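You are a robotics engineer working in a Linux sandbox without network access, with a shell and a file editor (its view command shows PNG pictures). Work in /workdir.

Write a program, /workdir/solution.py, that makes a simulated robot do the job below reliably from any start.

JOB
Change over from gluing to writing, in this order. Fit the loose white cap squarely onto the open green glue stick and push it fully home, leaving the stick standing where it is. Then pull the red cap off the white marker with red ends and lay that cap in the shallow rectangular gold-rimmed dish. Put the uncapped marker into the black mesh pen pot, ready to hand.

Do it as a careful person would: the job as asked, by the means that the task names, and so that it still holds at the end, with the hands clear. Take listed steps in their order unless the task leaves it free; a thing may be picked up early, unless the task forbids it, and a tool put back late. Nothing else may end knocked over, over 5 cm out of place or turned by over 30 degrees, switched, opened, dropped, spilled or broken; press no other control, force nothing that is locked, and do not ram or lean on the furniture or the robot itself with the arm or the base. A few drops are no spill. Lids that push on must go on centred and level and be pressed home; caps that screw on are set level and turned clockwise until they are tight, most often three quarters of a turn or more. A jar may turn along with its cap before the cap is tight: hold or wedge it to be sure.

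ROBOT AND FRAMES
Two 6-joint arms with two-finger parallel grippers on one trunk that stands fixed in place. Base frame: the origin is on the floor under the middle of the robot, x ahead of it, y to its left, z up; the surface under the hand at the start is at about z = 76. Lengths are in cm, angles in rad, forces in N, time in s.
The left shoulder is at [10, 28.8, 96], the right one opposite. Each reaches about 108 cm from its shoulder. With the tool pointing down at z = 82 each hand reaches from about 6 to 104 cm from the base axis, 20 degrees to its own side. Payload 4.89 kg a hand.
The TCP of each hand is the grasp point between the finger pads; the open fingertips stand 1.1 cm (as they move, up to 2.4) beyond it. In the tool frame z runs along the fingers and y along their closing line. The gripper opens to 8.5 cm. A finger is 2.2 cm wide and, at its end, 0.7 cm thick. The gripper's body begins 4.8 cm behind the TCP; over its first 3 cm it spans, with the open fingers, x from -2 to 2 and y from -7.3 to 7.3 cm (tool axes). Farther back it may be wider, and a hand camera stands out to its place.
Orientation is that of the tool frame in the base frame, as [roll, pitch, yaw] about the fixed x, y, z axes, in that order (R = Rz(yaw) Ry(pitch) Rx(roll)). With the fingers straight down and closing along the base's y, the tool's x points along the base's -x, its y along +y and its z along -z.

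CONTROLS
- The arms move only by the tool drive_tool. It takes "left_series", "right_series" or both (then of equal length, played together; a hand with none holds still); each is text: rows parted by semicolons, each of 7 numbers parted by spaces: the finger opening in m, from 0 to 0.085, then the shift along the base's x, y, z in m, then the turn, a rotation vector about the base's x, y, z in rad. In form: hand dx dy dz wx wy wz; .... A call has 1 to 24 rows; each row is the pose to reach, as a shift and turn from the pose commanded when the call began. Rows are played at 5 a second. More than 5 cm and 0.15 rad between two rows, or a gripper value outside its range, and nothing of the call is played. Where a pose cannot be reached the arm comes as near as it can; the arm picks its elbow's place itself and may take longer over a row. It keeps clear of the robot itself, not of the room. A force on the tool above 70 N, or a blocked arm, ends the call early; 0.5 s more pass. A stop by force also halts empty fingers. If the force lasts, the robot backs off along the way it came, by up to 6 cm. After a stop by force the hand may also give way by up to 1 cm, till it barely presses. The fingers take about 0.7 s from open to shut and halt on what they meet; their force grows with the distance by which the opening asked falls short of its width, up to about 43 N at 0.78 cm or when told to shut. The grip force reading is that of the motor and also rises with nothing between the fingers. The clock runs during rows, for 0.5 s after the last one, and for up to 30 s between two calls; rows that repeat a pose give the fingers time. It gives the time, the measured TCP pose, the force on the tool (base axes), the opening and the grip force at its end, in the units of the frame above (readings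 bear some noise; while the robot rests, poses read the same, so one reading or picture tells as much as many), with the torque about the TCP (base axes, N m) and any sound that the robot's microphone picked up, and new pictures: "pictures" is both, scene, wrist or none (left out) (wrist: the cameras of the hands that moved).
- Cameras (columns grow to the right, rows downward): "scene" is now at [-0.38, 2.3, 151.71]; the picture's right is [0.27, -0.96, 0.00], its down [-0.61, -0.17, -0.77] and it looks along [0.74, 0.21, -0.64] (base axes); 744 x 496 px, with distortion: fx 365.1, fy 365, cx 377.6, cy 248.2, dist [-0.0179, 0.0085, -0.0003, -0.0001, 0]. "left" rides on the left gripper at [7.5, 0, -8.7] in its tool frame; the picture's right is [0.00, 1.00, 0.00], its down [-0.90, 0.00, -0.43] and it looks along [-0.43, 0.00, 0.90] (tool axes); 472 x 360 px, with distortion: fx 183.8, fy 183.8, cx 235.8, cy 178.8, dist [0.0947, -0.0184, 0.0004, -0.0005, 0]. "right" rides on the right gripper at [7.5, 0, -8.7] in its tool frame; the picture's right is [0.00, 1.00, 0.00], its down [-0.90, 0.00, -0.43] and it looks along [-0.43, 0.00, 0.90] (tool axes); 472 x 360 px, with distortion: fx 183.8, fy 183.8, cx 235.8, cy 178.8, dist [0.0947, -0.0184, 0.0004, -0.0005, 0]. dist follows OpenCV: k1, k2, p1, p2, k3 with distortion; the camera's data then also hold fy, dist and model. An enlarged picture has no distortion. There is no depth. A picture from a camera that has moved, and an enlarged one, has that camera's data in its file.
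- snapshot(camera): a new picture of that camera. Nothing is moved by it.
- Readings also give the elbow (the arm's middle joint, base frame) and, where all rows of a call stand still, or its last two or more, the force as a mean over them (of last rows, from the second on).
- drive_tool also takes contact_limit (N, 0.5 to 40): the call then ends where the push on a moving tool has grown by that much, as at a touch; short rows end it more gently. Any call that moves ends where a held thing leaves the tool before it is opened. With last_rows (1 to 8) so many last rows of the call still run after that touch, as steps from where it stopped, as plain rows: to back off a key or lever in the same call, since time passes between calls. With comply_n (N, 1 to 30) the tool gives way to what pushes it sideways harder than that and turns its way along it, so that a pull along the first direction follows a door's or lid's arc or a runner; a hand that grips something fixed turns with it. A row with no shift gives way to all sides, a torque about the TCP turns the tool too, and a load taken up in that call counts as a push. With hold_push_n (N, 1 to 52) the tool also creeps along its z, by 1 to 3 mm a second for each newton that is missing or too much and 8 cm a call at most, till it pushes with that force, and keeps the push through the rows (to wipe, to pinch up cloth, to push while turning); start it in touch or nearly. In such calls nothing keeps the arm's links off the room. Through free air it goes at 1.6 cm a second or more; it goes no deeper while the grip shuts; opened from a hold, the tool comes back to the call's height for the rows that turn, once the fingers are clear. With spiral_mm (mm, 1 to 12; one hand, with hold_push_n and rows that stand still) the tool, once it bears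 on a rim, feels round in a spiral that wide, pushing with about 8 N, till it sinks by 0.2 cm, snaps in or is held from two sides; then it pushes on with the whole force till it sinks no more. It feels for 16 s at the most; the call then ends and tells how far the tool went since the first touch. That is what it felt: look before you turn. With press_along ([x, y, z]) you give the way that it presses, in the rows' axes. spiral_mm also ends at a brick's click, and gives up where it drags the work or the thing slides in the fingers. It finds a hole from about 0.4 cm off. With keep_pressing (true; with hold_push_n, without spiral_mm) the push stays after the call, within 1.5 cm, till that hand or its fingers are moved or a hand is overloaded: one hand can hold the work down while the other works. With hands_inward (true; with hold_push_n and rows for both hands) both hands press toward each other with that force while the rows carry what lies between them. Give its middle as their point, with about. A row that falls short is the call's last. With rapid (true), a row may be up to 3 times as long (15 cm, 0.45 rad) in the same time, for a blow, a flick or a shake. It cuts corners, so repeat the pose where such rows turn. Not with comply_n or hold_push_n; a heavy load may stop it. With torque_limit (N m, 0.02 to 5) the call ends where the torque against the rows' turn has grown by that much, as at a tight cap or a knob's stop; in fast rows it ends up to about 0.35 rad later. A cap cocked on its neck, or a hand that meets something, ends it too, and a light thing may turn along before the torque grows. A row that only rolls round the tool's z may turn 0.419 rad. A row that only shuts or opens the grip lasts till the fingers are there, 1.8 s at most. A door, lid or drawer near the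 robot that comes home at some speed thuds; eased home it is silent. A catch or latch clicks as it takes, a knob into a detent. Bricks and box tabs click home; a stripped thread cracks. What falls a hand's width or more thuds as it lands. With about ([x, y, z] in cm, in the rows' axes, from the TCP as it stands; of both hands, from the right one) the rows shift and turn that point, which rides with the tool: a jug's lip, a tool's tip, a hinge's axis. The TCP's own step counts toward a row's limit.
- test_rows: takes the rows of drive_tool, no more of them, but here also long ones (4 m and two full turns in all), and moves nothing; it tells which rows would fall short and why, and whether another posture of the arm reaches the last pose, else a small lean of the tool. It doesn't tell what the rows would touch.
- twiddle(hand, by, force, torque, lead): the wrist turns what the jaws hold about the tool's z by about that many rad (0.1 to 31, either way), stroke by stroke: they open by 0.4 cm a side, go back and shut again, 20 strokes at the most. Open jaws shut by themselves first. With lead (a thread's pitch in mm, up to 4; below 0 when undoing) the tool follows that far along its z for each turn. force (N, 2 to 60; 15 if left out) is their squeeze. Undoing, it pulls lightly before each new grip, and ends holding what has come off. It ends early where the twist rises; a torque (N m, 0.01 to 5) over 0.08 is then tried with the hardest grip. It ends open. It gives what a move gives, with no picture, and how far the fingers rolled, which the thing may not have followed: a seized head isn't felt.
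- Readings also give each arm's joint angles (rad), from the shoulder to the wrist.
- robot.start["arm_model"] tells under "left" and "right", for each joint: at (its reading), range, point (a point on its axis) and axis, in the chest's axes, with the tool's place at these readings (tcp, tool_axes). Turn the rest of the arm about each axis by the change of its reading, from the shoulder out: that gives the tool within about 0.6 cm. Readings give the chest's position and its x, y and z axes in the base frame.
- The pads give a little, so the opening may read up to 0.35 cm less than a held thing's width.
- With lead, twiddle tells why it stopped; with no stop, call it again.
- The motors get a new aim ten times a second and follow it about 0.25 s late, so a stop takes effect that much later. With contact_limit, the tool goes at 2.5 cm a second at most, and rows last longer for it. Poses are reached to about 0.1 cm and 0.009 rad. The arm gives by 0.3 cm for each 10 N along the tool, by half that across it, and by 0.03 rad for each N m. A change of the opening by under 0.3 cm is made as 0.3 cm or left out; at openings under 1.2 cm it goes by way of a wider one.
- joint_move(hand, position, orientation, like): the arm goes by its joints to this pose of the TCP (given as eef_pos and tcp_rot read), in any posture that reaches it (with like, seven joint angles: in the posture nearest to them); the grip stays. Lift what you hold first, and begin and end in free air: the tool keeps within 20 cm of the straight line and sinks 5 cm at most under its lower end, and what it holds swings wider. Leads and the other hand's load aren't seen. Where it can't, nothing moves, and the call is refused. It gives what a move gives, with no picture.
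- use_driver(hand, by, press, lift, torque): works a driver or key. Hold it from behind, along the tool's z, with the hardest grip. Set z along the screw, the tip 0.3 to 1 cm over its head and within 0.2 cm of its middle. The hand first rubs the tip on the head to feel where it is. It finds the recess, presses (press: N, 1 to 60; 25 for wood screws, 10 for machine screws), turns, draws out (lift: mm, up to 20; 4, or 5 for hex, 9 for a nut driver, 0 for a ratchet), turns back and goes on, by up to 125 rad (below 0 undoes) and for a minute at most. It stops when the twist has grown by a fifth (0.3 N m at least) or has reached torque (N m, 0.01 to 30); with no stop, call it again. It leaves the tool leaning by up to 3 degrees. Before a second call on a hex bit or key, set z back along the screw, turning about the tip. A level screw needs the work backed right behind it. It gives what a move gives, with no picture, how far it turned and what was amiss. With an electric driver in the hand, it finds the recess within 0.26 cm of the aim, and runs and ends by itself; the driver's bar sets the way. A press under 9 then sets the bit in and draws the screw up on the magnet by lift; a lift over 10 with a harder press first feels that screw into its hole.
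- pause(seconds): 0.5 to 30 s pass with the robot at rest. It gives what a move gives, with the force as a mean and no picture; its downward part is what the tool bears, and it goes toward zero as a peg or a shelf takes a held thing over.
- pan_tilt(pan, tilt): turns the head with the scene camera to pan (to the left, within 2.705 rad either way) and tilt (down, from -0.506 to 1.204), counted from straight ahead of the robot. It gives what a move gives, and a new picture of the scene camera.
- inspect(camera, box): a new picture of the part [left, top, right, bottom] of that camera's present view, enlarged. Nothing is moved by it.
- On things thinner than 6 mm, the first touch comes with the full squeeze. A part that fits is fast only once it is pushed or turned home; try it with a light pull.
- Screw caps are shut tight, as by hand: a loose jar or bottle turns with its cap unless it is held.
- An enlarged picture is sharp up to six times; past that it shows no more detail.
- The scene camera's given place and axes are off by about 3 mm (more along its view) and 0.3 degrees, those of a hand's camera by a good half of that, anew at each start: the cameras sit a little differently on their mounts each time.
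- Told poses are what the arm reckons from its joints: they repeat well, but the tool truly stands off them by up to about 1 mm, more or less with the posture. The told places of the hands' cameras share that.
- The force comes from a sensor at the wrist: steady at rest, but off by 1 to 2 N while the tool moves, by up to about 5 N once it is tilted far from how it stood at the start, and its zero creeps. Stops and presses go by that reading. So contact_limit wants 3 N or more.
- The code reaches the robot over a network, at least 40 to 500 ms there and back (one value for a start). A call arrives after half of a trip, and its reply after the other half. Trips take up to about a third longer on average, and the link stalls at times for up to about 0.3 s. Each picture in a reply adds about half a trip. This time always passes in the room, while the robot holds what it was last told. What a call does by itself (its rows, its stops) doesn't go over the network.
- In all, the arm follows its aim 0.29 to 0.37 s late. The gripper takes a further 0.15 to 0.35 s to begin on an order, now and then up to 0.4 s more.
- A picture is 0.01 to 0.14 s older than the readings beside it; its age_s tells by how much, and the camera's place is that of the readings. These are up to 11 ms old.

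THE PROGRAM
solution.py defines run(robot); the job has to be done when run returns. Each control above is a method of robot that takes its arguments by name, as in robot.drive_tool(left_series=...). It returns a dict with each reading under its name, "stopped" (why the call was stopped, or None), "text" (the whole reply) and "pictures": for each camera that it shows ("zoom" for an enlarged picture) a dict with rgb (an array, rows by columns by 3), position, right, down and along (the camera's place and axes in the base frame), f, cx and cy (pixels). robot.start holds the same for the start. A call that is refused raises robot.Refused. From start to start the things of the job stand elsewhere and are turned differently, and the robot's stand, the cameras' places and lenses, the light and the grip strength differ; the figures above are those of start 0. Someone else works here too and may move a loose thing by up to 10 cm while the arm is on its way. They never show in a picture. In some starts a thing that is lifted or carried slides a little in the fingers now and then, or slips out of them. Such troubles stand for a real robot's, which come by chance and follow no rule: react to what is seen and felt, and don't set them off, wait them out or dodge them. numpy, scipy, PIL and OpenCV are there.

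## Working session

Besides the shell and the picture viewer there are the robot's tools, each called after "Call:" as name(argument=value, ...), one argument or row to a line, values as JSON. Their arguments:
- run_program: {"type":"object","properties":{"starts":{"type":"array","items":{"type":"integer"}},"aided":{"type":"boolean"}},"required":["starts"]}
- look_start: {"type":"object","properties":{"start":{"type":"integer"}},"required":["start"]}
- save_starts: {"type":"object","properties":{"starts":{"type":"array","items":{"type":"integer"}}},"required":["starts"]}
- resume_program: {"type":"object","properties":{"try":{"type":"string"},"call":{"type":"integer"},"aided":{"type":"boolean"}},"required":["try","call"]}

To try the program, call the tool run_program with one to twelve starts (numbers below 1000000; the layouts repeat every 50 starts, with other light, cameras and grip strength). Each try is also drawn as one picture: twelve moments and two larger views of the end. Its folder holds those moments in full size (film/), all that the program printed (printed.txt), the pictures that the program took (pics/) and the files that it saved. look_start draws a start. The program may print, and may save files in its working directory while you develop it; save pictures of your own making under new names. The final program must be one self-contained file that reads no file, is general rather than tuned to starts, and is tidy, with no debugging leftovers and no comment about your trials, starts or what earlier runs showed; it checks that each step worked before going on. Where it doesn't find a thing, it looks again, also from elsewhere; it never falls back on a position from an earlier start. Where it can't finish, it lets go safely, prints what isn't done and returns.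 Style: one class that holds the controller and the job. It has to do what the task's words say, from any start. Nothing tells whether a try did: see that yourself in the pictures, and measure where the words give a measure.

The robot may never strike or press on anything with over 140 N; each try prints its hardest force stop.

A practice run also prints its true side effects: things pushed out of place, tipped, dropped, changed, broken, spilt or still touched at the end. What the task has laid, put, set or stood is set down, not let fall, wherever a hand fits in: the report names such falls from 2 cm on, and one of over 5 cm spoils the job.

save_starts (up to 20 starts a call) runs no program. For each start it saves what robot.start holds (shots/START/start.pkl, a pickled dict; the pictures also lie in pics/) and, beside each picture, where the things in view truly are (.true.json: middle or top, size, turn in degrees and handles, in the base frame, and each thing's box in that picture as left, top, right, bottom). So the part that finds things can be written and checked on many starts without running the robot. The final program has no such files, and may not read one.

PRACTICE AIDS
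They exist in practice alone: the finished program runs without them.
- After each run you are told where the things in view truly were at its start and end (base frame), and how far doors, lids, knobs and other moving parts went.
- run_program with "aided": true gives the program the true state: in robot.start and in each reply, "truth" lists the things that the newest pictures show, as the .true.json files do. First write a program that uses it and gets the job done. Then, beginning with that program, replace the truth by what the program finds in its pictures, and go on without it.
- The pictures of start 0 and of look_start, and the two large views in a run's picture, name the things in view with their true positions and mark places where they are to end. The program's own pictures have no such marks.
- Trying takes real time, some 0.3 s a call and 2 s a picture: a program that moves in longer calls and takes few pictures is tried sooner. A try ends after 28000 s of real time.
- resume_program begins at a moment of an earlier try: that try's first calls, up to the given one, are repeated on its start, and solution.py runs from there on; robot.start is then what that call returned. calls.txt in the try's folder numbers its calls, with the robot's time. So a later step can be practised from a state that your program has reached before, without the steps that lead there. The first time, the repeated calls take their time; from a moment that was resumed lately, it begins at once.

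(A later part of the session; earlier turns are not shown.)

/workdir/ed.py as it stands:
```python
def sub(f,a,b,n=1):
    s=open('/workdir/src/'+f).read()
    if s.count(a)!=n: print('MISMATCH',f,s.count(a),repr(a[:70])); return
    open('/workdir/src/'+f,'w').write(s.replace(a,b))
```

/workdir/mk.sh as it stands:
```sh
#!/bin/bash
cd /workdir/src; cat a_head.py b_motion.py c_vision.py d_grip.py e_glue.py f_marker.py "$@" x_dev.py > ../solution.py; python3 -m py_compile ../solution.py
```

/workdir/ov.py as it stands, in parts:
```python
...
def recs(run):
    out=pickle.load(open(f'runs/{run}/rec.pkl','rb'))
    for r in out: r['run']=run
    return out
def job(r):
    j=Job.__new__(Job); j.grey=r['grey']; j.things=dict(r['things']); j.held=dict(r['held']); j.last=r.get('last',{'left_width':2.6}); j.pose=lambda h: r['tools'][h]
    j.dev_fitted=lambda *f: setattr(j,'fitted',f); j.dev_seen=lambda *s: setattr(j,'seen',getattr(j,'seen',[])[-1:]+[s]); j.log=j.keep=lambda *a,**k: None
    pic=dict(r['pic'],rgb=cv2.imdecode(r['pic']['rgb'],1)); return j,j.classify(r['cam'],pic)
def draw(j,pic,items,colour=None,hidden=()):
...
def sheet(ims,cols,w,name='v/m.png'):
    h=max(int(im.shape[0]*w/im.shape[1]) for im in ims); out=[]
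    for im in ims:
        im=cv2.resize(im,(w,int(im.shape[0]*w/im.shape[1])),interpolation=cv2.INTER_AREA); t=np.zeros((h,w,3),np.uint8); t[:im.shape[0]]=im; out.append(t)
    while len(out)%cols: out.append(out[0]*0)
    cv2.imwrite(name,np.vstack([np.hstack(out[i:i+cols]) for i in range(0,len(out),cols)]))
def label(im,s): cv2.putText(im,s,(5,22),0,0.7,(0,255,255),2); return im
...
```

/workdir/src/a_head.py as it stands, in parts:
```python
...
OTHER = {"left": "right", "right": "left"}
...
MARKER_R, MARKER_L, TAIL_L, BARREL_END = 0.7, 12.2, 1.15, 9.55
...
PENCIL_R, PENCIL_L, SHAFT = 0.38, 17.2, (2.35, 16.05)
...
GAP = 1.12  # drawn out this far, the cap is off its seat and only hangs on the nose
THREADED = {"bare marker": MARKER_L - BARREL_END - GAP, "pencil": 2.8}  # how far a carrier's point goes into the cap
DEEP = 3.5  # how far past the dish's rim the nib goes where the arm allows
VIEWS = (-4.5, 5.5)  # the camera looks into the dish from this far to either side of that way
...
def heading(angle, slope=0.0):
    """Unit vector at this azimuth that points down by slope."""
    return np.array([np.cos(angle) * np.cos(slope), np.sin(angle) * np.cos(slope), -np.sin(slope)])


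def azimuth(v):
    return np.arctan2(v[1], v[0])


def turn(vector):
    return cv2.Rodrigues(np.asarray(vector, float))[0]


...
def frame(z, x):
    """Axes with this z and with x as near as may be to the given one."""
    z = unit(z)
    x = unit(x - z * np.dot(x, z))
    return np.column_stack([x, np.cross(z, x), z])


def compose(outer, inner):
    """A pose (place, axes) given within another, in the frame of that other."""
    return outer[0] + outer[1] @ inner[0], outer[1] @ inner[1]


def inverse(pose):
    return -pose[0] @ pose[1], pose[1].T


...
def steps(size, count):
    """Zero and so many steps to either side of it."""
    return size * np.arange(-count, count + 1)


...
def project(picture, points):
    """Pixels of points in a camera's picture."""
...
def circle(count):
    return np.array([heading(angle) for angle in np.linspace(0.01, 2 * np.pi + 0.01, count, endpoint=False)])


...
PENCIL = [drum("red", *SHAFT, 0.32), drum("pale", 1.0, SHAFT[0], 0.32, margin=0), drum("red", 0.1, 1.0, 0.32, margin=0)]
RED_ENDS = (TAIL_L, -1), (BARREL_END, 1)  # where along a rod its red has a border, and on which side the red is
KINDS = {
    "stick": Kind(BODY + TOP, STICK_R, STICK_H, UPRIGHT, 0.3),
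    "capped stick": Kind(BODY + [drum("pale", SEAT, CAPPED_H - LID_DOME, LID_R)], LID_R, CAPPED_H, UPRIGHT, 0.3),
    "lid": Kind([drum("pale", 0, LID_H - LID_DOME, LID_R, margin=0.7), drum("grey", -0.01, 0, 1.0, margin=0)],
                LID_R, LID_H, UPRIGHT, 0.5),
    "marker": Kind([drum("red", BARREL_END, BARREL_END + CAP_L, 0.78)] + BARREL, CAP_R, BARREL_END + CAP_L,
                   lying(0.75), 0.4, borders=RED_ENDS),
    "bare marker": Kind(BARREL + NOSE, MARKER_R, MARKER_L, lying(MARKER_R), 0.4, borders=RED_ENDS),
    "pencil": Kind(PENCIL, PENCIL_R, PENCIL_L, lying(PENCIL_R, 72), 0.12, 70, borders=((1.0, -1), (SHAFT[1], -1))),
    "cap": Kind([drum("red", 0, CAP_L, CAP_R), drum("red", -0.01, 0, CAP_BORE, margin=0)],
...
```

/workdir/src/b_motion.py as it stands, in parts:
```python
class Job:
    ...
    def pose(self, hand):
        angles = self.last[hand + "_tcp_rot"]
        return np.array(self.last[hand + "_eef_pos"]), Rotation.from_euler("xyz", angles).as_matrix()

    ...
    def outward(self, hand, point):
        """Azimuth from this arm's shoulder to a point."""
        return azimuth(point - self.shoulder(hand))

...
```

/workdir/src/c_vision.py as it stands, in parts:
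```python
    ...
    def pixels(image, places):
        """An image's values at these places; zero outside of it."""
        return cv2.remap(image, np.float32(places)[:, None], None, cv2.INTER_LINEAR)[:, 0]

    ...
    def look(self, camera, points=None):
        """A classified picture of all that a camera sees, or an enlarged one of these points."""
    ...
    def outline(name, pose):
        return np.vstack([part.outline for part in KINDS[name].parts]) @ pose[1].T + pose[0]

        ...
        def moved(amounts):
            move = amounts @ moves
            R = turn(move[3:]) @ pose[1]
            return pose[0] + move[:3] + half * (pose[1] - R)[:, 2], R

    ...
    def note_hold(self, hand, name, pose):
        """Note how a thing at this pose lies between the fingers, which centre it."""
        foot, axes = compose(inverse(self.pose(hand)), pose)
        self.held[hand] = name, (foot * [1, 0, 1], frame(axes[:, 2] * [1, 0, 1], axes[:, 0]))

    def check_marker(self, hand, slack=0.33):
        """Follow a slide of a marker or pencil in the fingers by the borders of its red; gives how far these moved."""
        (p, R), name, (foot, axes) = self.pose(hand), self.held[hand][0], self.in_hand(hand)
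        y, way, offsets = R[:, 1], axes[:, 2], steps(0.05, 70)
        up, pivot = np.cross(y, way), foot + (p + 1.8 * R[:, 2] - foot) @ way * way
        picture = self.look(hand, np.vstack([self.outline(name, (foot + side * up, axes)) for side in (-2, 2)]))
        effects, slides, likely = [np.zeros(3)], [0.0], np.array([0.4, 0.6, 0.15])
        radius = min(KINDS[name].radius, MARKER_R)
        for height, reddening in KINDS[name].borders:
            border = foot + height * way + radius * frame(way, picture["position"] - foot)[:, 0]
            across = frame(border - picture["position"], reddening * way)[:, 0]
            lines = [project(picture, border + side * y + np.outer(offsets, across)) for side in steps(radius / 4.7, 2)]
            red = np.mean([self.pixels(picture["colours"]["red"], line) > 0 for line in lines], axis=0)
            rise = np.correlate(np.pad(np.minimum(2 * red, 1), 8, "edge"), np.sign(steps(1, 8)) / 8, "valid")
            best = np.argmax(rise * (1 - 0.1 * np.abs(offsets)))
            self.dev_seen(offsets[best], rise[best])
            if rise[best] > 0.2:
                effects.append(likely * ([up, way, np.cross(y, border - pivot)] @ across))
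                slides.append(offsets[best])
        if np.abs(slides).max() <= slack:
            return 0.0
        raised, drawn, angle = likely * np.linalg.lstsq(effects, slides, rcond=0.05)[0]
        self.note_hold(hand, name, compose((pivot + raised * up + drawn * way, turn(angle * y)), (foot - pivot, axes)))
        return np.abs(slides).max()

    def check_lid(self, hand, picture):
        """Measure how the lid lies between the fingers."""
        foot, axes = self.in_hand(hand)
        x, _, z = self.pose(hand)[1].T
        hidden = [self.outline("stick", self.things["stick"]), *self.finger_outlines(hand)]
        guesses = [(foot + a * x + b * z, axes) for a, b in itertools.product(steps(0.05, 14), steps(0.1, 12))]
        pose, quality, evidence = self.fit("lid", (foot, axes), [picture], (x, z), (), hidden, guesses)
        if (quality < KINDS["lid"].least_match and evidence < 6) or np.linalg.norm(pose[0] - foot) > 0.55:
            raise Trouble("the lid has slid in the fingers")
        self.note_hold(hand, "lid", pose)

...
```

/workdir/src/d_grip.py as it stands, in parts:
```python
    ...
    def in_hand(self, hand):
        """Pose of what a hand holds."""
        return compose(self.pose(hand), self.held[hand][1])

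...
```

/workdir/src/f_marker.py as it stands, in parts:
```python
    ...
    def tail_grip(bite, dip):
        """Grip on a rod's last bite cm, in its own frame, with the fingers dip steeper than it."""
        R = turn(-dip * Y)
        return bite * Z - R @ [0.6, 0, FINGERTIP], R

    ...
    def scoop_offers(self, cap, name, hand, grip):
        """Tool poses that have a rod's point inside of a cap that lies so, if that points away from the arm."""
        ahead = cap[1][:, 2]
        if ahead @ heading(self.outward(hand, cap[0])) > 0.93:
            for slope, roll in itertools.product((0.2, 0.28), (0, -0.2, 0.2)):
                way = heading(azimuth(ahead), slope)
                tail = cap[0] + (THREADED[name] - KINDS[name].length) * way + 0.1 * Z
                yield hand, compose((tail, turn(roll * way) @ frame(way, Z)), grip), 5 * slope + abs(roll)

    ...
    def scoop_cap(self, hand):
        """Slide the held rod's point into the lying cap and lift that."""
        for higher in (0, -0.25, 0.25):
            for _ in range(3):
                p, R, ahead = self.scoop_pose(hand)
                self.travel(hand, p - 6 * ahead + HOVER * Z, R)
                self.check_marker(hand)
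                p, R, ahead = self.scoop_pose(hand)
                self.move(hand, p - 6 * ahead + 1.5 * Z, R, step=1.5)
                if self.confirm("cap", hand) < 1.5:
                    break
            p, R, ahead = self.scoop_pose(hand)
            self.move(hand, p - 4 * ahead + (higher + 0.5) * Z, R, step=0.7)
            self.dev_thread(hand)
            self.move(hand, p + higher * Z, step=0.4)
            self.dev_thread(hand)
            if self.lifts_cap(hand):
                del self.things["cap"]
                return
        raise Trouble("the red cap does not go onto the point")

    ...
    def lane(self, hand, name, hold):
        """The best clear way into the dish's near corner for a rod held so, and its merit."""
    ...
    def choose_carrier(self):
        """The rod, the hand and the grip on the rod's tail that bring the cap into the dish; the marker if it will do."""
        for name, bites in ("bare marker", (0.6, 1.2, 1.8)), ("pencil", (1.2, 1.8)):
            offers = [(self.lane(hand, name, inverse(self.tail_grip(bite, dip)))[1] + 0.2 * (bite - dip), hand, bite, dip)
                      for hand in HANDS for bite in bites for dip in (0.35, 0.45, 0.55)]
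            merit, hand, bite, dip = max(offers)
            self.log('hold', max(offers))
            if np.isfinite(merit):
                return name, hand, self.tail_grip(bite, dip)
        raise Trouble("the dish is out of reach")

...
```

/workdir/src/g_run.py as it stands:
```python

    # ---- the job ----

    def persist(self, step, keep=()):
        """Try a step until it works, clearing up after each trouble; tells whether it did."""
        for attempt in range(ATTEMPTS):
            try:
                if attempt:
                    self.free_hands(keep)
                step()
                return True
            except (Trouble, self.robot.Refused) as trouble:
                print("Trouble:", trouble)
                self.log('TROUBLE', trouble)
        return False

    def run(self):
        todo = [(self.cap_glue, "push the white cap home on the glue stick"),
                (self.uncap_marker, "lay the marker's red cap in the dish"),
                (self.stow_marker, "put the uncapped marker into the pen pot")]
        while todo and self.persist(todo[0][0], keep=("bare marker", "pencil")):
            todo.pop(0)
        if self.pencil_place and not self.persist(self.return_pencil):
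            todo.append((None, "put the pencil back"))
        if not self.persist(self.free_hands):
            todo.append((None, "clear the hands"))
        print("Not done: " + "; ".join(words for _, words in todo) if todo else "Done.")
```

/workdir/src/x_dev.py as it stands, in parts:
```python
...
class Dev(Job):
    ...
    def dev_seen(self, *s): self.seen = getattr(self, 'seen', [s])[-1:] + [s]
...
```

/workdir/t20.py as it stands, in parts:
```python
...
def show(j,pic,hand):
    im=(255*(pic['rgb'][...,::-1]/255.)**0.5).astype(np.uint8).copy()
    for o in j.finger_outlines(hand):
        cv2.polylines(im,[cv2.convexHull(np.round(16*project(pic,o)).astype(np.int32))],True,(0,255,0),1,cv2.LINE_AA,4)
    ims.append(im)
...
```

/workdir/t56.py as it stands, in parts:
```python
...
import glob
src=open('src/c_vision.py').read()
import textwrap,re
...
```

```bash
cd /workdir && ls runs | tail -30 | tr '\n' ' '; echo; cut -c1-190 runs/056_start111/log.txt | grep -vE "measure (capped|pot|stick)|stopped in" | tail -100
```

```text
053_start176 054_start111 054_start176 054_start50 054_start51 054_start53 054_start54 054_start55 054_start60 054_start77 054_start83 054_start87 054_start89 055_start111 056_start111 056_start133 056_start226 056_start62 056_start63 056_start69 056_start72 056_start83 061_start307 061_start327 061_start331 061_start336 061_start356 061_start372 061_start383 061_start69 
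 75  149      heard: pop
 82  158 gap after told 1.18 true 1.07 w 1.8 1.4
 87  168 hold right bare marker moved 0.00 q 1.00 (0.10 -0.10) [0.06 0.   1.29] ang 25.7 err [ 0.04  0.1  -0.02] tilt 90
 90  173 thread cap [-0.11 -0.25  0.  ] tilt 93 pencil [0.08 0.07 0.01] tilt 101 [-0.1, 1.4, 1.3]
 92  177 thread cap [-0.11 -0.15  0.  ] tilt 90 pencil [ 0.14  0.15 -0.05] tilt 101 [0.2, 1.2, 0.3]
 94  180 nose 0.50
107  205 measure dish scene q 0.82 s 129 z [0. 0. 1.]  [0.39 0.58 0.  ] tilt 0
108  205 measure bare marker scene q 0.85 s 132 z [0.48 0.88 0.  ]  [0.27 0.43 0.  ] tilt 90
109  205 measure pencil scene q 0.75 s 151 z [ 1.   -0.03  0.  ]  notruth
110  205 measure cap scene q 0.68 s 119 z [0.92 0.4  0.  ]  notruth
113  216 measure pencil right q 0.84 s 119 z [ 1.   -0.04  0.  ]  [-0.13  0.16 -0.02] tilt 0
116  226 take right pencil w 0.72 F 43.4 [-0.13  0.08 -0.02] tilt 3
127  258 measure pencil left q 0.82 s 118 z [ 0.86 -0.52  0.  ]  [ 0.09  0.23 -0.02] tilt 0
130  268 take left pencil w 0.76 F 43.2 [ 0.01 -0.04 -0.02] tilt 0
132  270 hold left pencil moved 2.75 q 1.00 (-2.75 0.10) [-7.82  0.    5.78] ang 113.0 err [ 0.01 -0.05 -0.36] tilt 0
132  270 meeting [56. -6. 93.] [ 0.7   0.72 -0.  ]
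134  274 hold left pencil moved 0.70 q 0.00 (-3.50 -0.70) [-7.75  0.    4.96] ang 107.7 err [ 0.17  0.14 -0.43] tilt 23
139  286 take right pencil w 0.0 F 35.6 
139  286 TROUBLE the fingers did not get the pencil
156  323 measure dish scene q 0.83 s 129 z [0. 0. 1.]  [0.4  0.58 0.  ] tilt 0
157  323 measure bare marker scene q 0.85 s 131 z [0.48 0.88 0.  ]  [0.27 0.43 0.  ] tilt 90
158  323 measure pencil scene q 0.90 s 139 z [0.86 0.51 0.  ]  notruth
159  323 measure cap scene q 0.66 s 118 z [0.92 0.4  0.  ]  notruth
162  334 measure pencil left q 0.90 s 125 z [0.86 0.51 0.  ]  [ 0.05  0.31 -0.02] tilt 18
165  344 take left pencil w 0.68 F 42.9 [ 0.16  0.08 -0.02] tilt 25
167  346 hold left pencil moved 0.00 q 0.60 (0.00 0.20) [-8.48  0.    2.02] ang 89.9 err [0.17 0.12 0.05] tilt 26
167  346 meeting [56. -6. 93.] [ 0.7   0.72 -0.  ]
169  349 hold left pencil moved 0.00 q 0.85 (0.00 0.20) [-8.48  0.    2.02] ang 89.9 err [0.15 0.18 0.03] tilt 25
173  360 take right pencil w 0.76 F 44.0 [0.08 0.25 0.03] tilt 24
174  360 hold right pencil moved 0.00 q 1.00 (0.20 0.25) [0.05 0.   1.22] ang 25.7 err [0.08 0.25 0.03] tilt 24
180  372 hold right pencil moved 0.00 q 0.95 (0.25 0.25) [0.05 0.   1.22] ang 25.7 err [ 0.15  0.13 -0.05] tilt 27
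182  375 measure cap right q 0.74 s 119 z [0.9  0.43 0.  ]  [-0.18  0.03  0.  ] tilt 90
184  378 thread cap [-0.18  0.03  0.  ] tilt 90 pencil [ 0.12  0.19 -0.07] tilt 27 [-0.4, 0.6, 0.9]
186  381 thread cap [-0.58 -0.17  0.1 ] tilt 90 pencil [ 0.08  0.12 -0.  ] tilt 27 [-0.2, 0.5, 0.2]
188  384 nose 1.70
188  384 hover 92
190  390 nose 1.70
191  390 measure dish right q 0.81 s 131 z [0. 0. 1.]  [-0.07  0.15  0.  ] tilt 0
191  390 lane 14.999999999999998 2.04736328125 [124.89 -10.61  78.  ] [ 7.5   0.   16.73]
193  394 measure dish right q 0.78 s 138 z [0. 0. 1.]  [-0.08  0.11  0.  ] tilt 0
194  396 over nib (2.1 2.7 80.58) cap (1.6 2.4 80.30) 115 -100.0 mk 90 
195  402 stripped nib (-1.4 1.9 80.99) cap None mk 90 
197  404 nose 0.70
199  406 measure dish right q 0.80 s 141 z [0. 0. 1.]  [-0.08  0.15  0.  ] tilt 0
202  409 measure dish right q 0.78 s 135 z [0. 0. 1.]  [-0.12  0.13  0.  ] tilt 0
203  409 cap q 0.76 s 234 [ 0.76  0.26 -0.59] notruth
203  409 lip [124.67 -10.96  78.95] -0.22770065981441778
204  409 hold right pencil moved 0.40 q 1.00 (0.40 0.15) [-0.22  0.    0.91] ang 26.2 err [-0.26  0.03 -0.02] tilt 23
205  416 before nib (-0.9 1.6 79.61) cap None mk 90 
206  421 pushed nib (1.7 2.6 78.26) cap (2.4 2.5 78.10) 113 -128.0 mk 90 
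207  426 after nib (-1.3 1.8 81.94) cap None mk 90 
209  428 measure dish right q 0.78 s 142 z [0. 0. 1.]  [-0.07  0.12  0.  ] tilt 0
212  431 measure dish right q 0.77 s 137 z [0. 0. 1.]  [-0.08  0.13  0.  ] tilt 0
213  431 cap q 0.81 s 236 [ 0.83  0.26 -0.49] notruth
213  431 lip [124.91 -11.04  78.59] 0.01248944245909378
214  431 hold right pencil moved 0.10 q 1.00 (-0.05 -0.10) [-0.19 -0.    0.95] ang 26.5 err [-0.18  0.05 -0.06] tilt 22
215  439 before nib (-0.7 1.5 78.85) cap None mk 90 
216  443 pushed nib (1.8 2.5 78.85) cap (2.2 2.4 78.30) 124 -137.0 mk 90 
217  448 after nib (-1.3 1.6 81.47) cap None mk 90 
219  450 measure dish right q 0.80 s 141 z [0. 0. 1.]  [-0.12  0.14  0.  ] tilt 0
222  453 measure dish right q 0.77 s 135 z [0. 0. 1.]  [-0.15  0.09  0.  ] tilt 0
223  453 cap q 0.83 s 235 [ 0.77  0.3  -0.56] notruth
223  453 lip [124.61 -11.45  78.89] -0.23078907276272465
224  453 hold right pencil moved 0.05 q 1.00 (0.05 0.00) [-0.22  0.    0.91] ang 26.6 err [-0.21 -0.01 -0.07] tilt 22
225  461 before nib (-0.9 1.1 79.65) cap None mk 90 
226  466 pushed nib (1.8 2.2 78.54) cap (2.1 2.1 78.10) 115 -128.0 mk 90 
227  471 after nib (-1.3 1.9 81.93) cap None mk 90 
229  473 measure dish right q 0.79 s 143 z [0. 0. 1.]  [-0.05  0.16  0.  ] tilt 0
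232  476 measure dish right q 0.77 s 136 z [0. 0. 1.]  [-0.1   0.13  0.  ] tilt 0
233  476 cap q 0.84 s 237 [ 0.8   0.31 -0.51] notruth
233  476 lip [124.81 -11.51  78.71] -0.09856922541700341
234  476 hold right pencil moved 0.05 q 1.00 (-0.05 0.00) [-0.19 -0.    0.95] ang 26.5 err [-0.2   0.05 -0.09] tilt 22
235  484 before nib (-0.7 1.1 79.02) cap None mk 90 
235  484 glide room 0.6
236  489 pushed nib (1.9 2.0 78.73) cap (2.4 2.1 78.20) 118 -129.0 mk 90 
237  494 after nib (-1.4 1.7 81.32) cap None mk 90 
239  496 measure dish right q 0.80 s 143 z [0. 0. 1.]  [-0.07  0.13  0.  ] tilt 0
242  499 measure dish right q 0.76 s 138 z [0. 0. 1.]  [-0.14  0.13  0.  ] tilt 0
243  499 cap q 0.86 s 236 [ 0.78  0.36 -0.52] notruth
243  499 lip [124.8  -11.82  78.74] -0.12600231501555492
243  499 inset 1.62 [126.44 -11.06  78.2 ]
256  531 measure bare marker scene q 0.85 s 132 z [0.48 0.88 0.  ]  [0.27 0.44 0.  ] tilt 90
257  531 measure pencil scene q 0.73 s 148 z [0.87 0.5  0.  ]  notruth
260  540 measure pencil right q 0.86 s 125 z [0.87 0.5  0.  ]  [-0.14  0.16 -0.02] tilt 18
263  550 take right pencil w 0.64 F 43.6 [-0.13 -0.06 -0.02] tilt 22
265  552 hold right pencil moved 0.00 q 1.00 (0.05 0.10) [-5.8  -0.   -0.62] ang 61.2 err [-0.11 -0.05 -0.09] tilt 22
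273  576 measure pencil right q 0.86 s 120 z [ 1.   -0.03  0.  ]  [-0.1   0.16 -0.02] tilt 0
281  592 in pot 0.0000
287  598 measure bare marker scene q 0.85 s 131 z [0.48 0.88 0.  ]  [0.26 0.44 0.  ] tilt 90
290  606 measure bare marker left q 0.87 s 133 z [0.49 0.87 0.  ]  [0.01 0.19 0.  ] tilt 90
293  616 take left bare marker w 1.4 F 43.9 [ 0.11  0.2  -0.  ] tilt 90
295  618 hold left bare marker moved 0.00 q 0.95 (-0.05 0.00) [-5.98  0.    1.79] ang 90.1 err [ 0.13  0.15 -0.08] tilt 90
295  618 meeting [56. -6. 93.] [ 0.7   0.72 -0.  ]
297  620 hold left bare marker moved 0.00 q 0.97 (-0.05 0.00) [-5.98  0.    1.79] ang 90.1 err [0.1  0.17 0.04] tilt 90
301  632 take right bare marker w 1.4 F 43.9 [0.11 0.18 0.02] tilt 90
302  632 hold right bare marker moved 0.00 q 1.00 (0.10 -0.15) [0.01 0.   0.98] ang 22.9 err [0.11 0.18 0.02] tilt 90
308  648 hold right bare marker moved 0.00 q 1.00 (0.15 -0.20) [0.01 0.   0.98] ang 22.9 err [ 0.02  0.04 -0.25] tilt 172
312  659 pot floor -0.52 [-0.21 -0.27 -0.94]
319  670 in pot 0.0265
323  679 cpu 45
```

```bash
cd /workdir && cat ov.py | head -50; cut -c1-170 runs/056_start226/log.txt | grep -E "thread|nose|TROUBLE|hold .* pencil|measure cap |lane|hold \(" | head -90
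```

```text
import sys,pickle,cv2,numpy as np
def load():
    g={}; exec(''.join(open('src/'+f).read() for f in ('a_head.py','b_motion.py','c_vision.py','d_grip.py','e_glue.py','f_marker.py')),g); return g
G=load(); globals().update({k:v for k,v in G.items() if not k.startswith('__')})
NAMES = {'stick': 'glue stick', 'capped stick': 'glue stick', 'lid': 'glue stick cap', 'marker': 'red marker', 'bare marker': 'red marker','cap': 'red marker cap', 'pot': 'pen pot', 'pencil': 'pencil', 'capped pencil': 'pencil', 'dish': 'gold-rimmed dish'}
MID = {'stick': 4.15, 'capped stick': 4.15, 'lid': 1.35, 'marker': 6.1, 'bare marker': 6.1, 'cap': 1.85, 'pot': 4.9, 'pencil': 8.6, 'capped pencil': 8.6, 'dish': -0.9}
np.set_printoptions(precision=2,suppress=True,linewidth=170)
def recs(run):
    out=pickle.load(open(f'runs/{run}/rec.pkl','rb'))
    for r in out: r['run']=run
    return out
def job(r):
    j=Job.__new__(Job); j.grey=r['grey']; j.things=dict(r['things']); j.held=dict(r['held']); j.last=r.get('last',{'left_width':2.6}); j.pose=lambda h: r['tools'][h]
    j.dev_fitted=lambda *f: setattr(j,'fitted',f); j.dev_seen=lambda *s: setattr(j,'seen',getattr(j,'seen',[])[-1:]+[s]); j.log=j.keep=lambda *a,**k: None
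    pic=dict(r['pic'],rgb=cv2.imdecode(r['pic']['rgb'],1)); return j,j.classify(r['cam'],pic)
def draw(j,pic,items,colour=None,hidden=()):
    im=(255*(pic['rgb'][...,::-1]/255.)**0.7).astype(np.uint8).copy()
    for name,pose in items:
        if name in('dish','pot'):
            h=cv2.convexHull(np.round(16*project(pic,j.outline(name,pose))).astype(np.int32)); cv2.polylines(im,[h],True,(0,255,0),1,cv2.LINE_AA,4)
        else:
            for u in project(pic,j.edges(name,pose,pic,hidden)[0]@pose[1].T+pose[0]): cv2.circle(im,tuple(int(v) for v in np.round(16*u)),14,(0,0,255) if 'mark' not in name and name!='cap' else (0,255,0),-1,cv2.LINE_AA,4)
    if colour:
        c=np.clip(pic['colours'][colour]*127+128,0,255).astype(np.uint8); im=np.hstack([im,np.dstack([c]*3)])
    return im
def err(r,name,pose):
    t=r['T'].get(NAMES[name]); return None if t is None else pose[0]+MID[name]*pose[1][:,2]-t['centre']
def sheet(ims,cols,w,name='v/m.png'):
    h=max(int(im.shape[0]*w/im.shape[1]) for im in ims); out=[]
    for im in ims:
        im=cv2.resize(im,(w,int(im.shape[0]*w/im.shape[1])),interpolation=cv2.INTER_AREA); t=np.zeros((h,w,3),np.uint8); t[:im.shape[0]]=im; out.append(t)
    while len(out)%cols: out.append(out[0]*0)
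    cv2.imwrite(name,np.vstack([np.hstack(out[i:i+cols]) for i in range(0,len(out),cols)]))
def label(im,s): cv2.putText(im,s,(5,22),0,0.7,(0,255,255),2); return im
if __name__=='__main__':
    ims=[]; mask=sys.argv[1][-1]=='m'
    for a in sys.argv[3:]:
        run,ns=a.split(':')
        for r in recs(run):
            if str(r['n']) in ns.split(','):
                j,pic=job(r)
                if r['tag']=='measure':
                    n=r['name']; j.look=lambda *a: pic; j.measure(n,r['cam'],r['pose']); pose,q,sh=j.fitted
                    ims.append(label(draw(j,pic,[(n,pose)],KINDS[n].parts[0].colour if mask else None,j.others(n,r['cam'])),'%s %d %s %.2f %.2f'%(run[:3]+run[9:],r['n'],n,q,sh))); print(run,r['n'],n,err(r,n,pose))
                else: ims.append(label(draw(j,pic,r.get('items',[])),'%s %d'%(run,r['n'])))
    sheet(ims,int(sys.argv[1].strip('m')),int(sys.argv[2]))
 19   32 TROUBLE the lid has slid in the fingers
 43   83 TROUBLE there is no room for a hand
 61  120 TROUBLE there is no room for a hand
115  235 hold (-inf, 'right', 1.8, 0.55)
115  235 hold (np.float64(2.576595592719376), 'left', 1.2, 0.35)
134  272 TROUBLE the marker slipped out of the fingers
154  313 hold (-inf, 'right', 1.8, 0.55)
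154  313 hold (np.float64(2.588802623969376), 'left', 1.2, 0.35)
175  351 TROUBLE the marker slipped out of the fingers
195  390 hold (-inf, 'right', 1.8, 0.55)
195  390 hold (np.float64(2.637630748969376), 'left', 1.2, 0.35)
240  469 thread cap [-0.25  0.05  0.  ] tilt 93 pencil [-0.08  0.07  0.01] tilt 107 [0.1, 0.8, 0.5]
242  472 thread cap [ 0.15 -0.25  0.  ] tilt 90 pencil [-0.08  0.06 -0.01] tilt 107 [0.1, -0.3, 0.8]
244  476 nose 0.30
260  501 measure cap scene q 0.81 s 126 z [ 0.79 -0.62  0.  ]  notruth
267  522 TROUBLE the pencil slipped out of the fingers
282  540 measure cap scene q 0.82 s 126 z [ 0.79 -0.62  0.  ]  notruth
291  570 hold right pencil moved 0.00 q 0.50 (0.00 0.30) [-6.56 -0.   -1.03] ang 61.4 err [ 0.07 -0.07 -0.05] tilt 23
293  574 hold right pencil moved 1.20 q 0.82 (0.00 -1.20) [-6.65  0.   -0.68] ang 71.8 err [ 0.02 -0.08  1.18] tilt 23
299  586 hold left pencil moved 2.55 q 1.00 (-0.05 2.55) [ 0.24 -0.    1.33] ang 9.6 err [ 0.05 -0.13 -0.36] tilt 25
303  596 TROUBLE there is no room for a hand
320  623 measure cap scene q 0.81 s 126 z [ 0.79 -0.62  0.  ]  notruth
328  647 hold right pencil moved 0.00 q 0.97 (-0.05 0.10) [-8.45  0.    2.07] ang 90.2 err [-0.07  0.03  0.02] tilt 2
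330  650 hold right pencil moved 0.00 q 0.97 (-0.10 0.10) [-8.45  0.    2.07] ang 90.2 err [-0.1   0.05 -0.04] tilt 1
335  661 hold left pencil moved 0.00 q 1.00 (0.00 0.00) [0.22 0.   1.19] ang 20.1 err [-0.11  0.05 -0.03] tilt 1
341  673 hold left pencil moved 0.70 q 1.00 (0.00 0.70) [0.24 0.   1.19] ang 17.3 err [-0.07  0.04 -0.05] tilt 19
343  676 measure cap left q 0.77 s 128 z [ 0.77 -0.63  0.  ]  [ 0.01 -0.13  0.  ] tilt 90
345  678 thread cap [ 0.01 -0.13  0.  ] tilt 90 pencil [-0.04  0.04  0.01] tilt 16 [-0.3, 0.6, 0.3]
347  681 thread cap [-1.59  1.27  0.1 ] tilt 90 pencil [-0.1   0.08 -0.14] tilt 15 [-1.1, 0.4, 1.2]
349  684 nose 0.70
351  687 hold left pencil moved 0.00 q 1.00 (0.05 -0.15) [0.24 0.   1.19] ang 17.3 err [-0.08  0.06 -0.07] tilt 15
353  689 measure cap left q 0.81 s 125 z [ 0.83 -0.56  0.  ]  [ 0.02 -0.13  0.  ] tilt 90
355  692 thread cap [ 0.02 -0.13  0.  ] tilt 90 pencil [-0.1  -0.01 -0.12] tilt 19 [-0.4, 0.6, 0.6]
357  695 thread cap [-2.38  1.47  0.  ] tilt 90 pencil [-0.09  0.13 -0.23] tilt 18 [-0.7, 0.6, 0.4]
359  699 nose 0.60
361  701 hold left pencil moved 0.35 q 1.00 (0.00 -0.35) [0.23 0.   1.19] ang 18.7 err [-0.05  0.05  0.02] tilt 18
363  704 measure cap left q 0.83 s 125 z [ 0.88 -0.47  0.  ]  [ 0.05 -0.1   0.  ] tilt 90
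365  706 hold left pencil moved 0.00 q 1.00 (0.05 0.00) [0.23 0.   1.19] ang 18.7 err [-0.08 -0.05 -0.01] tilt 19
367  709 measure cap left q 0.85 s 124 z [ 0.9  -0.43  0.  ]  [ 0.09 -0.01  0.  ] tilt 90
368  710 TROUBLE the left arm falls short
374  724 TROUBLE the pencil slipped out of the fingers
404  739 measure cap scene q 0.82 s 121 z [ 0.91 -0.42  0.  ]  notruth
426  812 hold right pencil moved 0.00 q 0.95 (-0.05 0.15) [-8.56 -0.    2.07] ang 90.1 err [-0.13  0.03  0.01] tilt 1
428  815 hold right pencil moved 0.00 q 0.97 (-0.05 0.10) [-8.56 -0.    2.07] ang 90.1 err [-0.11  0.08 -0.04] tilt 1
433  826 hold left pencil moved 0.00 q 1.00 (0.00 0.00) [0.19 0.   1.27] ang 20.1 err [-0.08  0.11 -0.05] tilt 2
441  849 hold left pencil moved 0.00 q 1.00 (0.00 0.15) [0.19 0.   1.27] ang 20.1 err [-0.12  0.04  0.1 ] tilt 19
443  852 measure cap left q 0.82 s 126 z [ 0.88 -0.47  0.  ]  [-0.03 -0.06  0.  ] tilt 90
445  854 thread cap [-0.03 -0.06  0.  ] tilt 90 pencil [-0.1  -0.01  0.06] tilt 19 [-0.5, 0.0, 0.7]
447  858 thread cap [-2.53  1.24  0.  ] tilt 90 pencil [-0.11  0.05  0.01] tilt 19 [-0.6, 0.0, 1.6]
449  861 nose 0.60
451  863 hold left pencil moved 0.00 q 1.00 (0.00 0.00) [0.19 0.   1.27] ang 20.1 err [-0.09  0.02  0.03] tilt 19
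453  866 measure cap left q 0.89 s 123 z [ 0.92 -0.39  0.  ]  [ 0.04 -0.07  0.  ] tilt 90
455  868 hold left pencil moved 0.00 q 1.00 (0.00 -0.05) [0.19 0.   1.27] ang 20.1 err [-0.15  0.07 -0.03] tilt 11
457  871 measure cap left q 0.82 s 120 z [ 0.92 -0.4   0.  ]  [ 0.02 -0.09  0.  ] tilt 90
459  873 thread cap [ 0.02 -0.09  0.  ] tilt 90 pencil [-0.1   0.02 -0.01] tilt 11 [-0.2, 0.5, 0.4]
461  876 thread cap [-2.18  1.11  0.  ] tilt 90 pencil [-0.15  0.06 -0.22] tilt 10 [-0.6, -0.4, 0.7]
463  880 nose 0.70
465  881 hold left pencil moved 0.00 q 1.00 (0.00 -0.30) [0.19 0.   1.27] ang 20.1 err [-0.13  0.02 -0.18] tilt 10
467  884 measure cap left q 0.83 s 125 z [ 0.86 -0.5   0.  ]  [ 0.02 -0.12  0.  ] tilt 90
468  886 TROUBLE the pencil slipped out of the fingers
483  902 measure cap scene q 0.83 s 126 z [ 0.87 -0.49  0.  ]  notruth
493  932 hold right pencil moved 0.00 q 0.95 (-0.10 0.05) [-8.48 -0.    2.04] ang 90.0 err [-0.18  0.05 -0.02] tilt 31
495  934 hold right pencil moved 0.00 q 0.93 (-0.05 0.05) [-8.48 -0.    2.04] ang 90.0 err [-0.12  0.09  0.01] tilt 31
500  945 hold left pencil moved 0.00 q 1.00 (-0.05 0.00) [0.18 0.   1.31] ang 20.0 err [-0.08  0.07  0.02] tilt 32
506  957 hold left pencil moved 0.00 q 1.00 (0.00 0.05) [0.18 0.   1.31] ang 20.0 err [-0.08  0.06  0.01] tilt 26
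508  960 measure cap left q 0.81 s 126 z [ 0.86 -0.5   0.  ]  [-0.04 -0.09  0.  ] tilt 90
510  962 thread cap [-0.04 -0.09  0.  ] tilt 90 pencil [-0.17  0.13  0.05] tilt 26 [-0.4, -0.2, 1.0]
512  965 thread cap [-1.94  1.11  0.1 ] tilt 90 pencil [-0.14  0.09  0.  ] tilt 25 [0.0, 0.9, 0.6]
514  968 nose 0.70
516  970 hold left pencil moved 0.00 q 1.00 (0.00 -0.10) [0.18 0.   1.31] ang 20.0 err [-0.2   0.16 -0.03] tilt 25
518  973 measure cap left q 0.82 s 126 z [ 0.92 -0.4   0.  ]  [ 0.06 -0.04  0.  ] tilt 90
519  977 TROUBLE the pencil slipped out of the fingers
534  992 measure cap scene q 0.82 s 121 z [ 0.93 -0.36  0.  ]  notruth
544 1019 hold right pencil moved 0.00 q 0.95 (0.00 0.15) [-8.43 -0.    2.03] ang 90.0 err [-0.04 -0.05 -0.04] tilt 40
546 1021 hold right pencil moved 0.00 q 0.97 (0.00 0.15) [-8.43 -0.    2.03] ang 90.0 err [-0.06  0.04 -0.09] tilt 40
551 1032 hold left pencil moved 0.00 q 1.00 (0.00 0.05) [0.2  0.   1.25] ang 20.0 err [-0.07 -0.02 -0.08] tilt 40
558 1053 TROUBLE the pencil slipped out of the fingers
594 1098 measure cap scene q 0.83 s 121 z [ 0.93 -0.36  0.  ]  notruth
610 1132 TROUBLE the pencil does not stay in one place
654 1192 hold right pencil moved 0.00 q 0.00 (-3.50 0.00) [-7.27 -0.   -3.25] ang 50.1 err [-0.36 -0.03 -0.64] tilt 141
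```

```bash
cd /workdir && cat > t60.py <<'E'
from ov import *
ims=[]
for run,ns in (('056_start111',(132,134,204)),('056_start226',(293,299,341))):
    for r in recs(run):
        if r['tag']=='hold' and r['n'] in ns:
            j,pic=job(r); im=draw(j,pic,[],'red')
            for h,_ in KINDS[r['name']].borders:
                u=project(pic,r['before'][0]+h*r['before'][1][:,2])[0]; cv2.circle(im,(int(u[0]),int(u[1])),6,(0,255,0),1)
            ims.append(label(im,'%s %d'%(run,r['n'])))
sheet(ims,2,800)
E
python3 t60.py
```

```text
(no output)
```

View /workdir/v/m.png

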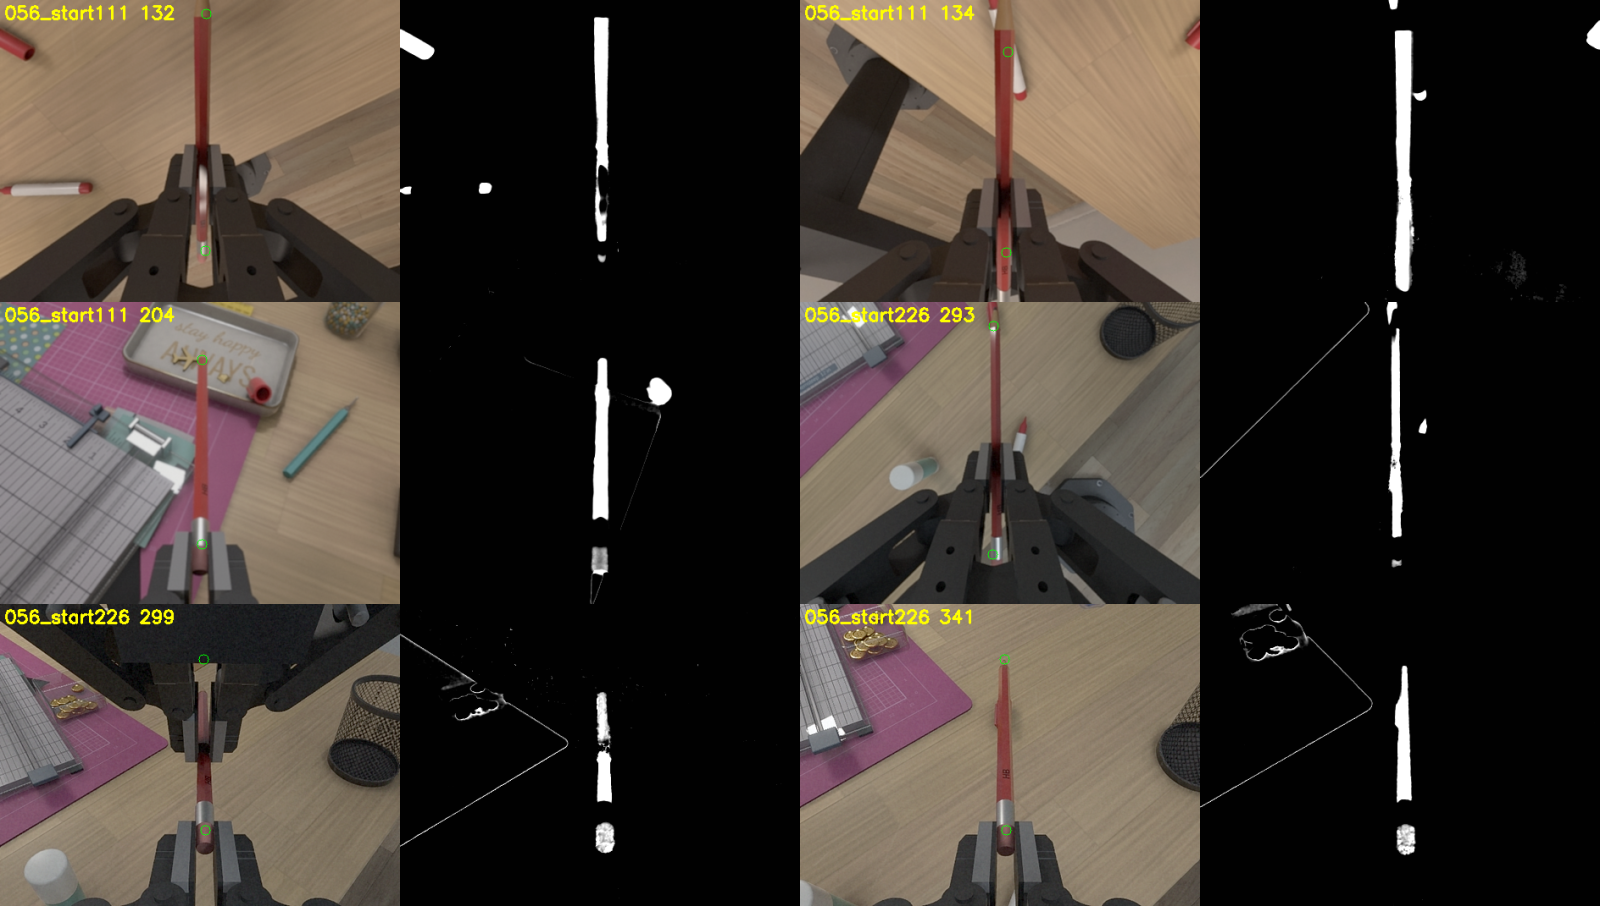

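```bash
cd /workdir && cat > t61.py <<'E'
from ov import *
import glob,os
K=KINDS['pencil']
KINDS['pencil']=K._replace(borders=((1.0,-1),(SHAFT[0],1),(SHAFT[1],-1)))
for d in sorted(glob.glob('runs/05*')):
    run=os.path.basename(d)
    if not os.path.exists(d+'/rec.pkl') or not any(s in run for s in ('t11','t26','t61','t76','t176','t226','t111')): continue
    out=[]
    for r in recs(run):
        if r['tag']=='hold' and r['name']=='pencil':
            j,pic=job(r); h=r['hand']; j.held[h]=('pencil',compose(inverse(r['tools'][h]),r['before'])); j.look=lambda *a: pic
            seen=[]; j.dev_seen=lambda *s: seen.append(s)
            j.check_marker(h)
            a,b,c=seen
            if abs(a[0]+b[0])>0.25 or min(a[1],b[1])<0.5: out.append('%d: er %.2f/%.1f fe %.2f/%.1f far %.2f/%.1f'%(r['n'],*a,*b,*c))
            else: out.append('.')
    if out: print(run,' '.join(out))
E
python3 t61.py
```

```text
050_start26 . . . . . .
050_start61 157: er -3.50/0.0 fe -1.40/1.0 far 0.05/1.0 160: er -3.50/0.0 fe -1.25/1.0 far -0.10/1.0 165: er -2.60/0.3 fe -1.75/1.0 far -0.35/1.0 172: er -3.50/0.0 fe -1.70/1.0 far 0.00/1.0 182: er -3.50/0.0 fe -1.70/1.0 far -0.05/1.0 192: er -3.50/0.0 fe -1.75/1.0 far 0.40/1.0 196: er -3.50/0.0 fe -1.75/1.0 far 0.05/1.0 . . . . . . . . . . . . . .
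050_start76 . . . . . . . . . . . . . . .
051_start111 . . . . . .
051_start176 . . . . . 304: er -0.55/0.4 fe 0.50/1.0 far 0.00/1.0 . . . . . . . . . . . . . . .
054_start111 . . . . . . 183: er 0.15/1.0 fe -2.40/1.0 far 0.25/1.0 . . . . . . . . . . . . . . . . . . . . . . . . . . . . . . . . . 526: er 0.05/1.0 fe 0.25/0.9 far 0.20/1.0
054_start176 . 169: er 0.10/1.0 fe 0.30/1.0 far -1.70/1.0 . . . . . . . 301: er -3.50/0.0 fe 1.05/1.0 far 0.05/1.0
056_start111 132: er -2.75/1.0 fe 0.10/0.9 far 0.10/1.0 134: er -3.50/0.0 fe -2.40/1.0 far -0.70/1.0 . . . . . . . . .
056_start226 . . . . . . . . . . . . . . . . . . . . . . . . . 654: er -3.50/0.0 fe 0.45/1.0 far 0.00/0.9
```

```bash
cd /workdir && python3 - <<'E'
from ed import sub
import re
s=open('src/c_vision.py').read()
a=s.index('    def check_marker('); b=s.index('    def check_lid(')
new='''    def border_slide(self, picture, border, across, beside):
        """How far along across the red begins, from where it should; infinite where that does not show."""
        offsets = steps(0.05, 70)
        lines = [project(picture, border + side * beside + np.outer(offsets, across)) for side in steps(0.21, 2)]
        red = np.mean([self.pixels(picture["colours"]["red"], line) > 0 for line in lines], axis=0)
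        rise = np.correlate(np.pad(np.minimum(2 * red, 1), 8, "edge"), np.sign(steps(1, 8)) / 8, "valid")
        best = np.argmax(rise * (1 - 0.1 * np.abs(offsets)))
        self.dev_seen(offsets[best], rise[best])
        return offsets[best] if rise[best] > 0.2 else np.inf

    def check_rod(self, hand, slack=0.33):
        """Follow a slide of a marker or pencil in the fingers by the borders of its red; gives how far these moved."""
        (p, R), name, (foot, axes) = self.pose(hand), self.held[hand][0], self.in_hand(hand)
        y, way, radius = R[:, 1], axes[:, 2], min(KINDS[name].radius, MARKER_R)
        up, pivot = np.cross(y, way), foot + (p + 1.8 * R[:, 2] - foot) @ way * way
        picture = self.look(hand, np.vstack([self.outline(name, (foot + side * up, axes)) for side in (-2, 2)]))
        effects, slides, likely = [np.zeros(3)], [0.0], np.array([0.4, 0.6, 0.15])
        point_hidden = name == "pencil" and OTHER[hand] in self.held
        for end in KINDS[name].borders[:2 - point_hidden]:
            found = []
            for height, reddening in end:
                border = foot + height * way + radius * frame(way, picture["position"] - foot)[:, 0]
                across = frame(border - picture["position"], reddening * way)[:, 0]
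                effect = likely * ([up, way, np.cross(y, border - pivot)] @ across)
                found.append((self.border_slide(picture, border, across, radius * y), effect))
            slide, effect = min(found, key=lambda each: abs(each[0]))
            if np.isfinite(slide):
                effects.append(effect)
                slides.append(slide)
        if np.abs(slides).max() <= slack:
            return 0.0
        raised, drawn, angle = likely * np.linalg.lstsq(effects, slides, rcond=0.05)[0]
        self.note_hold(hand, name, compose((pivot + raised * up + drawn * way, turn(angle * y)), (foot - pivot, axes)))
        return np.abs(slides).max()

'''
open('src/c_vision.py','w').write(s[:a]+new+s[b:])
for f in ('f_marker.py','x_dev.py'):
    t=open('src/'+f).read().replace('check_marker','check_rod'); open('src/'+f,'w').write(t)
sub('a_head.py','''RED_ENDS = (TAIL_L, -1), (BARREL_END, 1)  # where along a rod its red has a border, and on which side the red is
''','''# For each end of a rod: where along it its red has a border, and on which side of that the red is.
MARKER_ENDS = [(TAIL_L, -1)], [(BARREL_END, 1)]
PENCIL_ENDS = [(1.0, -1), (SHAFT[0], 1)], [(SHAFT[1], -1)]
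''')
sub('a_head.py','borders=RED_ENDS','borders=MARKER_ENDS',2)
sub('a_head.py','borders=((1.0, -1), (SHAFT[1], -1))','borders=PENCIL_ENDS')
sub('a_head.py','''THREADED = {"bare marker": MARKER_L - BARREL_END - GAP, "pencil": 2.8}  # how far a carrier's point goes into the cap
''','''# How far a carrier's point goes into the cap, and how far above the middle of the cap's mouth it passes.
THREADING = {"bare marker": (MARKER_L - BARREL_END - GAP, 0.1), "pencil": (2.5, 0.22)}
''')
sub('f_marker.py','''        ahead = cap[1][:, 2]
        if ahead @ heading(self.outward(hand, cap[0])) > 0.93:
            for slope, roll in itertools.product((0.2, 0.28), (0, -0.2, 0.2)):
                way = heading(azimuth(ahead), slope)
                tail = cap[0] + (THREADED[name] - KINDS[name].length) * way + 0.1 * Z
''','''        ahead, (depth, height) = cap[1][:, 2], THREADING[name]
        if ahead @ heading(self.outward(hand, cap[0])) > 0.93:
            for slope, roll in itertools.product((0.13, 0.2, 0.28), (0, -0.2, 0.2)):
                way = heading(azimuth(ahead), slope)
                tail = cap[0] + (depth - KINDS[name].length) * way + height * Z
''')
sub('f_marker.py','''        """The rod, the hand and the grip on the rod's tail that bring the cap into the dish; the marker if it will do."""
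        for name, bites in ("bare marker", (0.6, 1.2, 1.8)), ("pencil", (1.2, 1.8)):
            offers = [(self.lane(hand, name, inverse(self.tail_grip(bite, dip)))[1] + 0.2 * (bite - dip), hand, bite, dip)
                      for hand in HANDS for bite in bites for dip in (0.35, 0.45, 0.55)]
            merit, hand, bite, dip = max(offers)
''','''        """The rod, hand and grip on the rod's tail that bring the cap into the dish; the marker if it will do."""
        for name in ("bare marker", "pencil"):
            offers = []
            for hand, bite, dip in itertools.product(HANDS, (0.6, 1.2, 1.8), (0.35, 0.45, 0.55)):
                _, merit = self.lane(hand, name, inverse(self.tail_grip(bite, dip)))
                offers.append((merit + 0.2 * (bite - dip), hand, bite, dip))
            merit, hand, bite, dip = max(offers)
''')
sub('f_marker.py','for higher in (0, -0.25, 0.25):','for higher in (0, 0.2, -0.2):')
E
./mk.sh g_run.py; cat rs.sh; grep -n "THREADED" src/*.py | head
```

```text
#!/bin/bash
# rs.sh SRCFILE RUN CALL : build solution.py that resumes with the job's state of that moment
cd /workdir; ./mk.sh $1; python3 - "$2" "$3" <<'P'
import sys,pickle,base64
st=pickle.load(open('runs/%s/states.pkl'%sys.argv[1],'rb'))[int(sys.argv[2])]
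s=open('solution.py').read().replace('STATE = None','STATE = %r'%base64.b64encode(st).decode()); open('solution.py','w').write(s)
P
```

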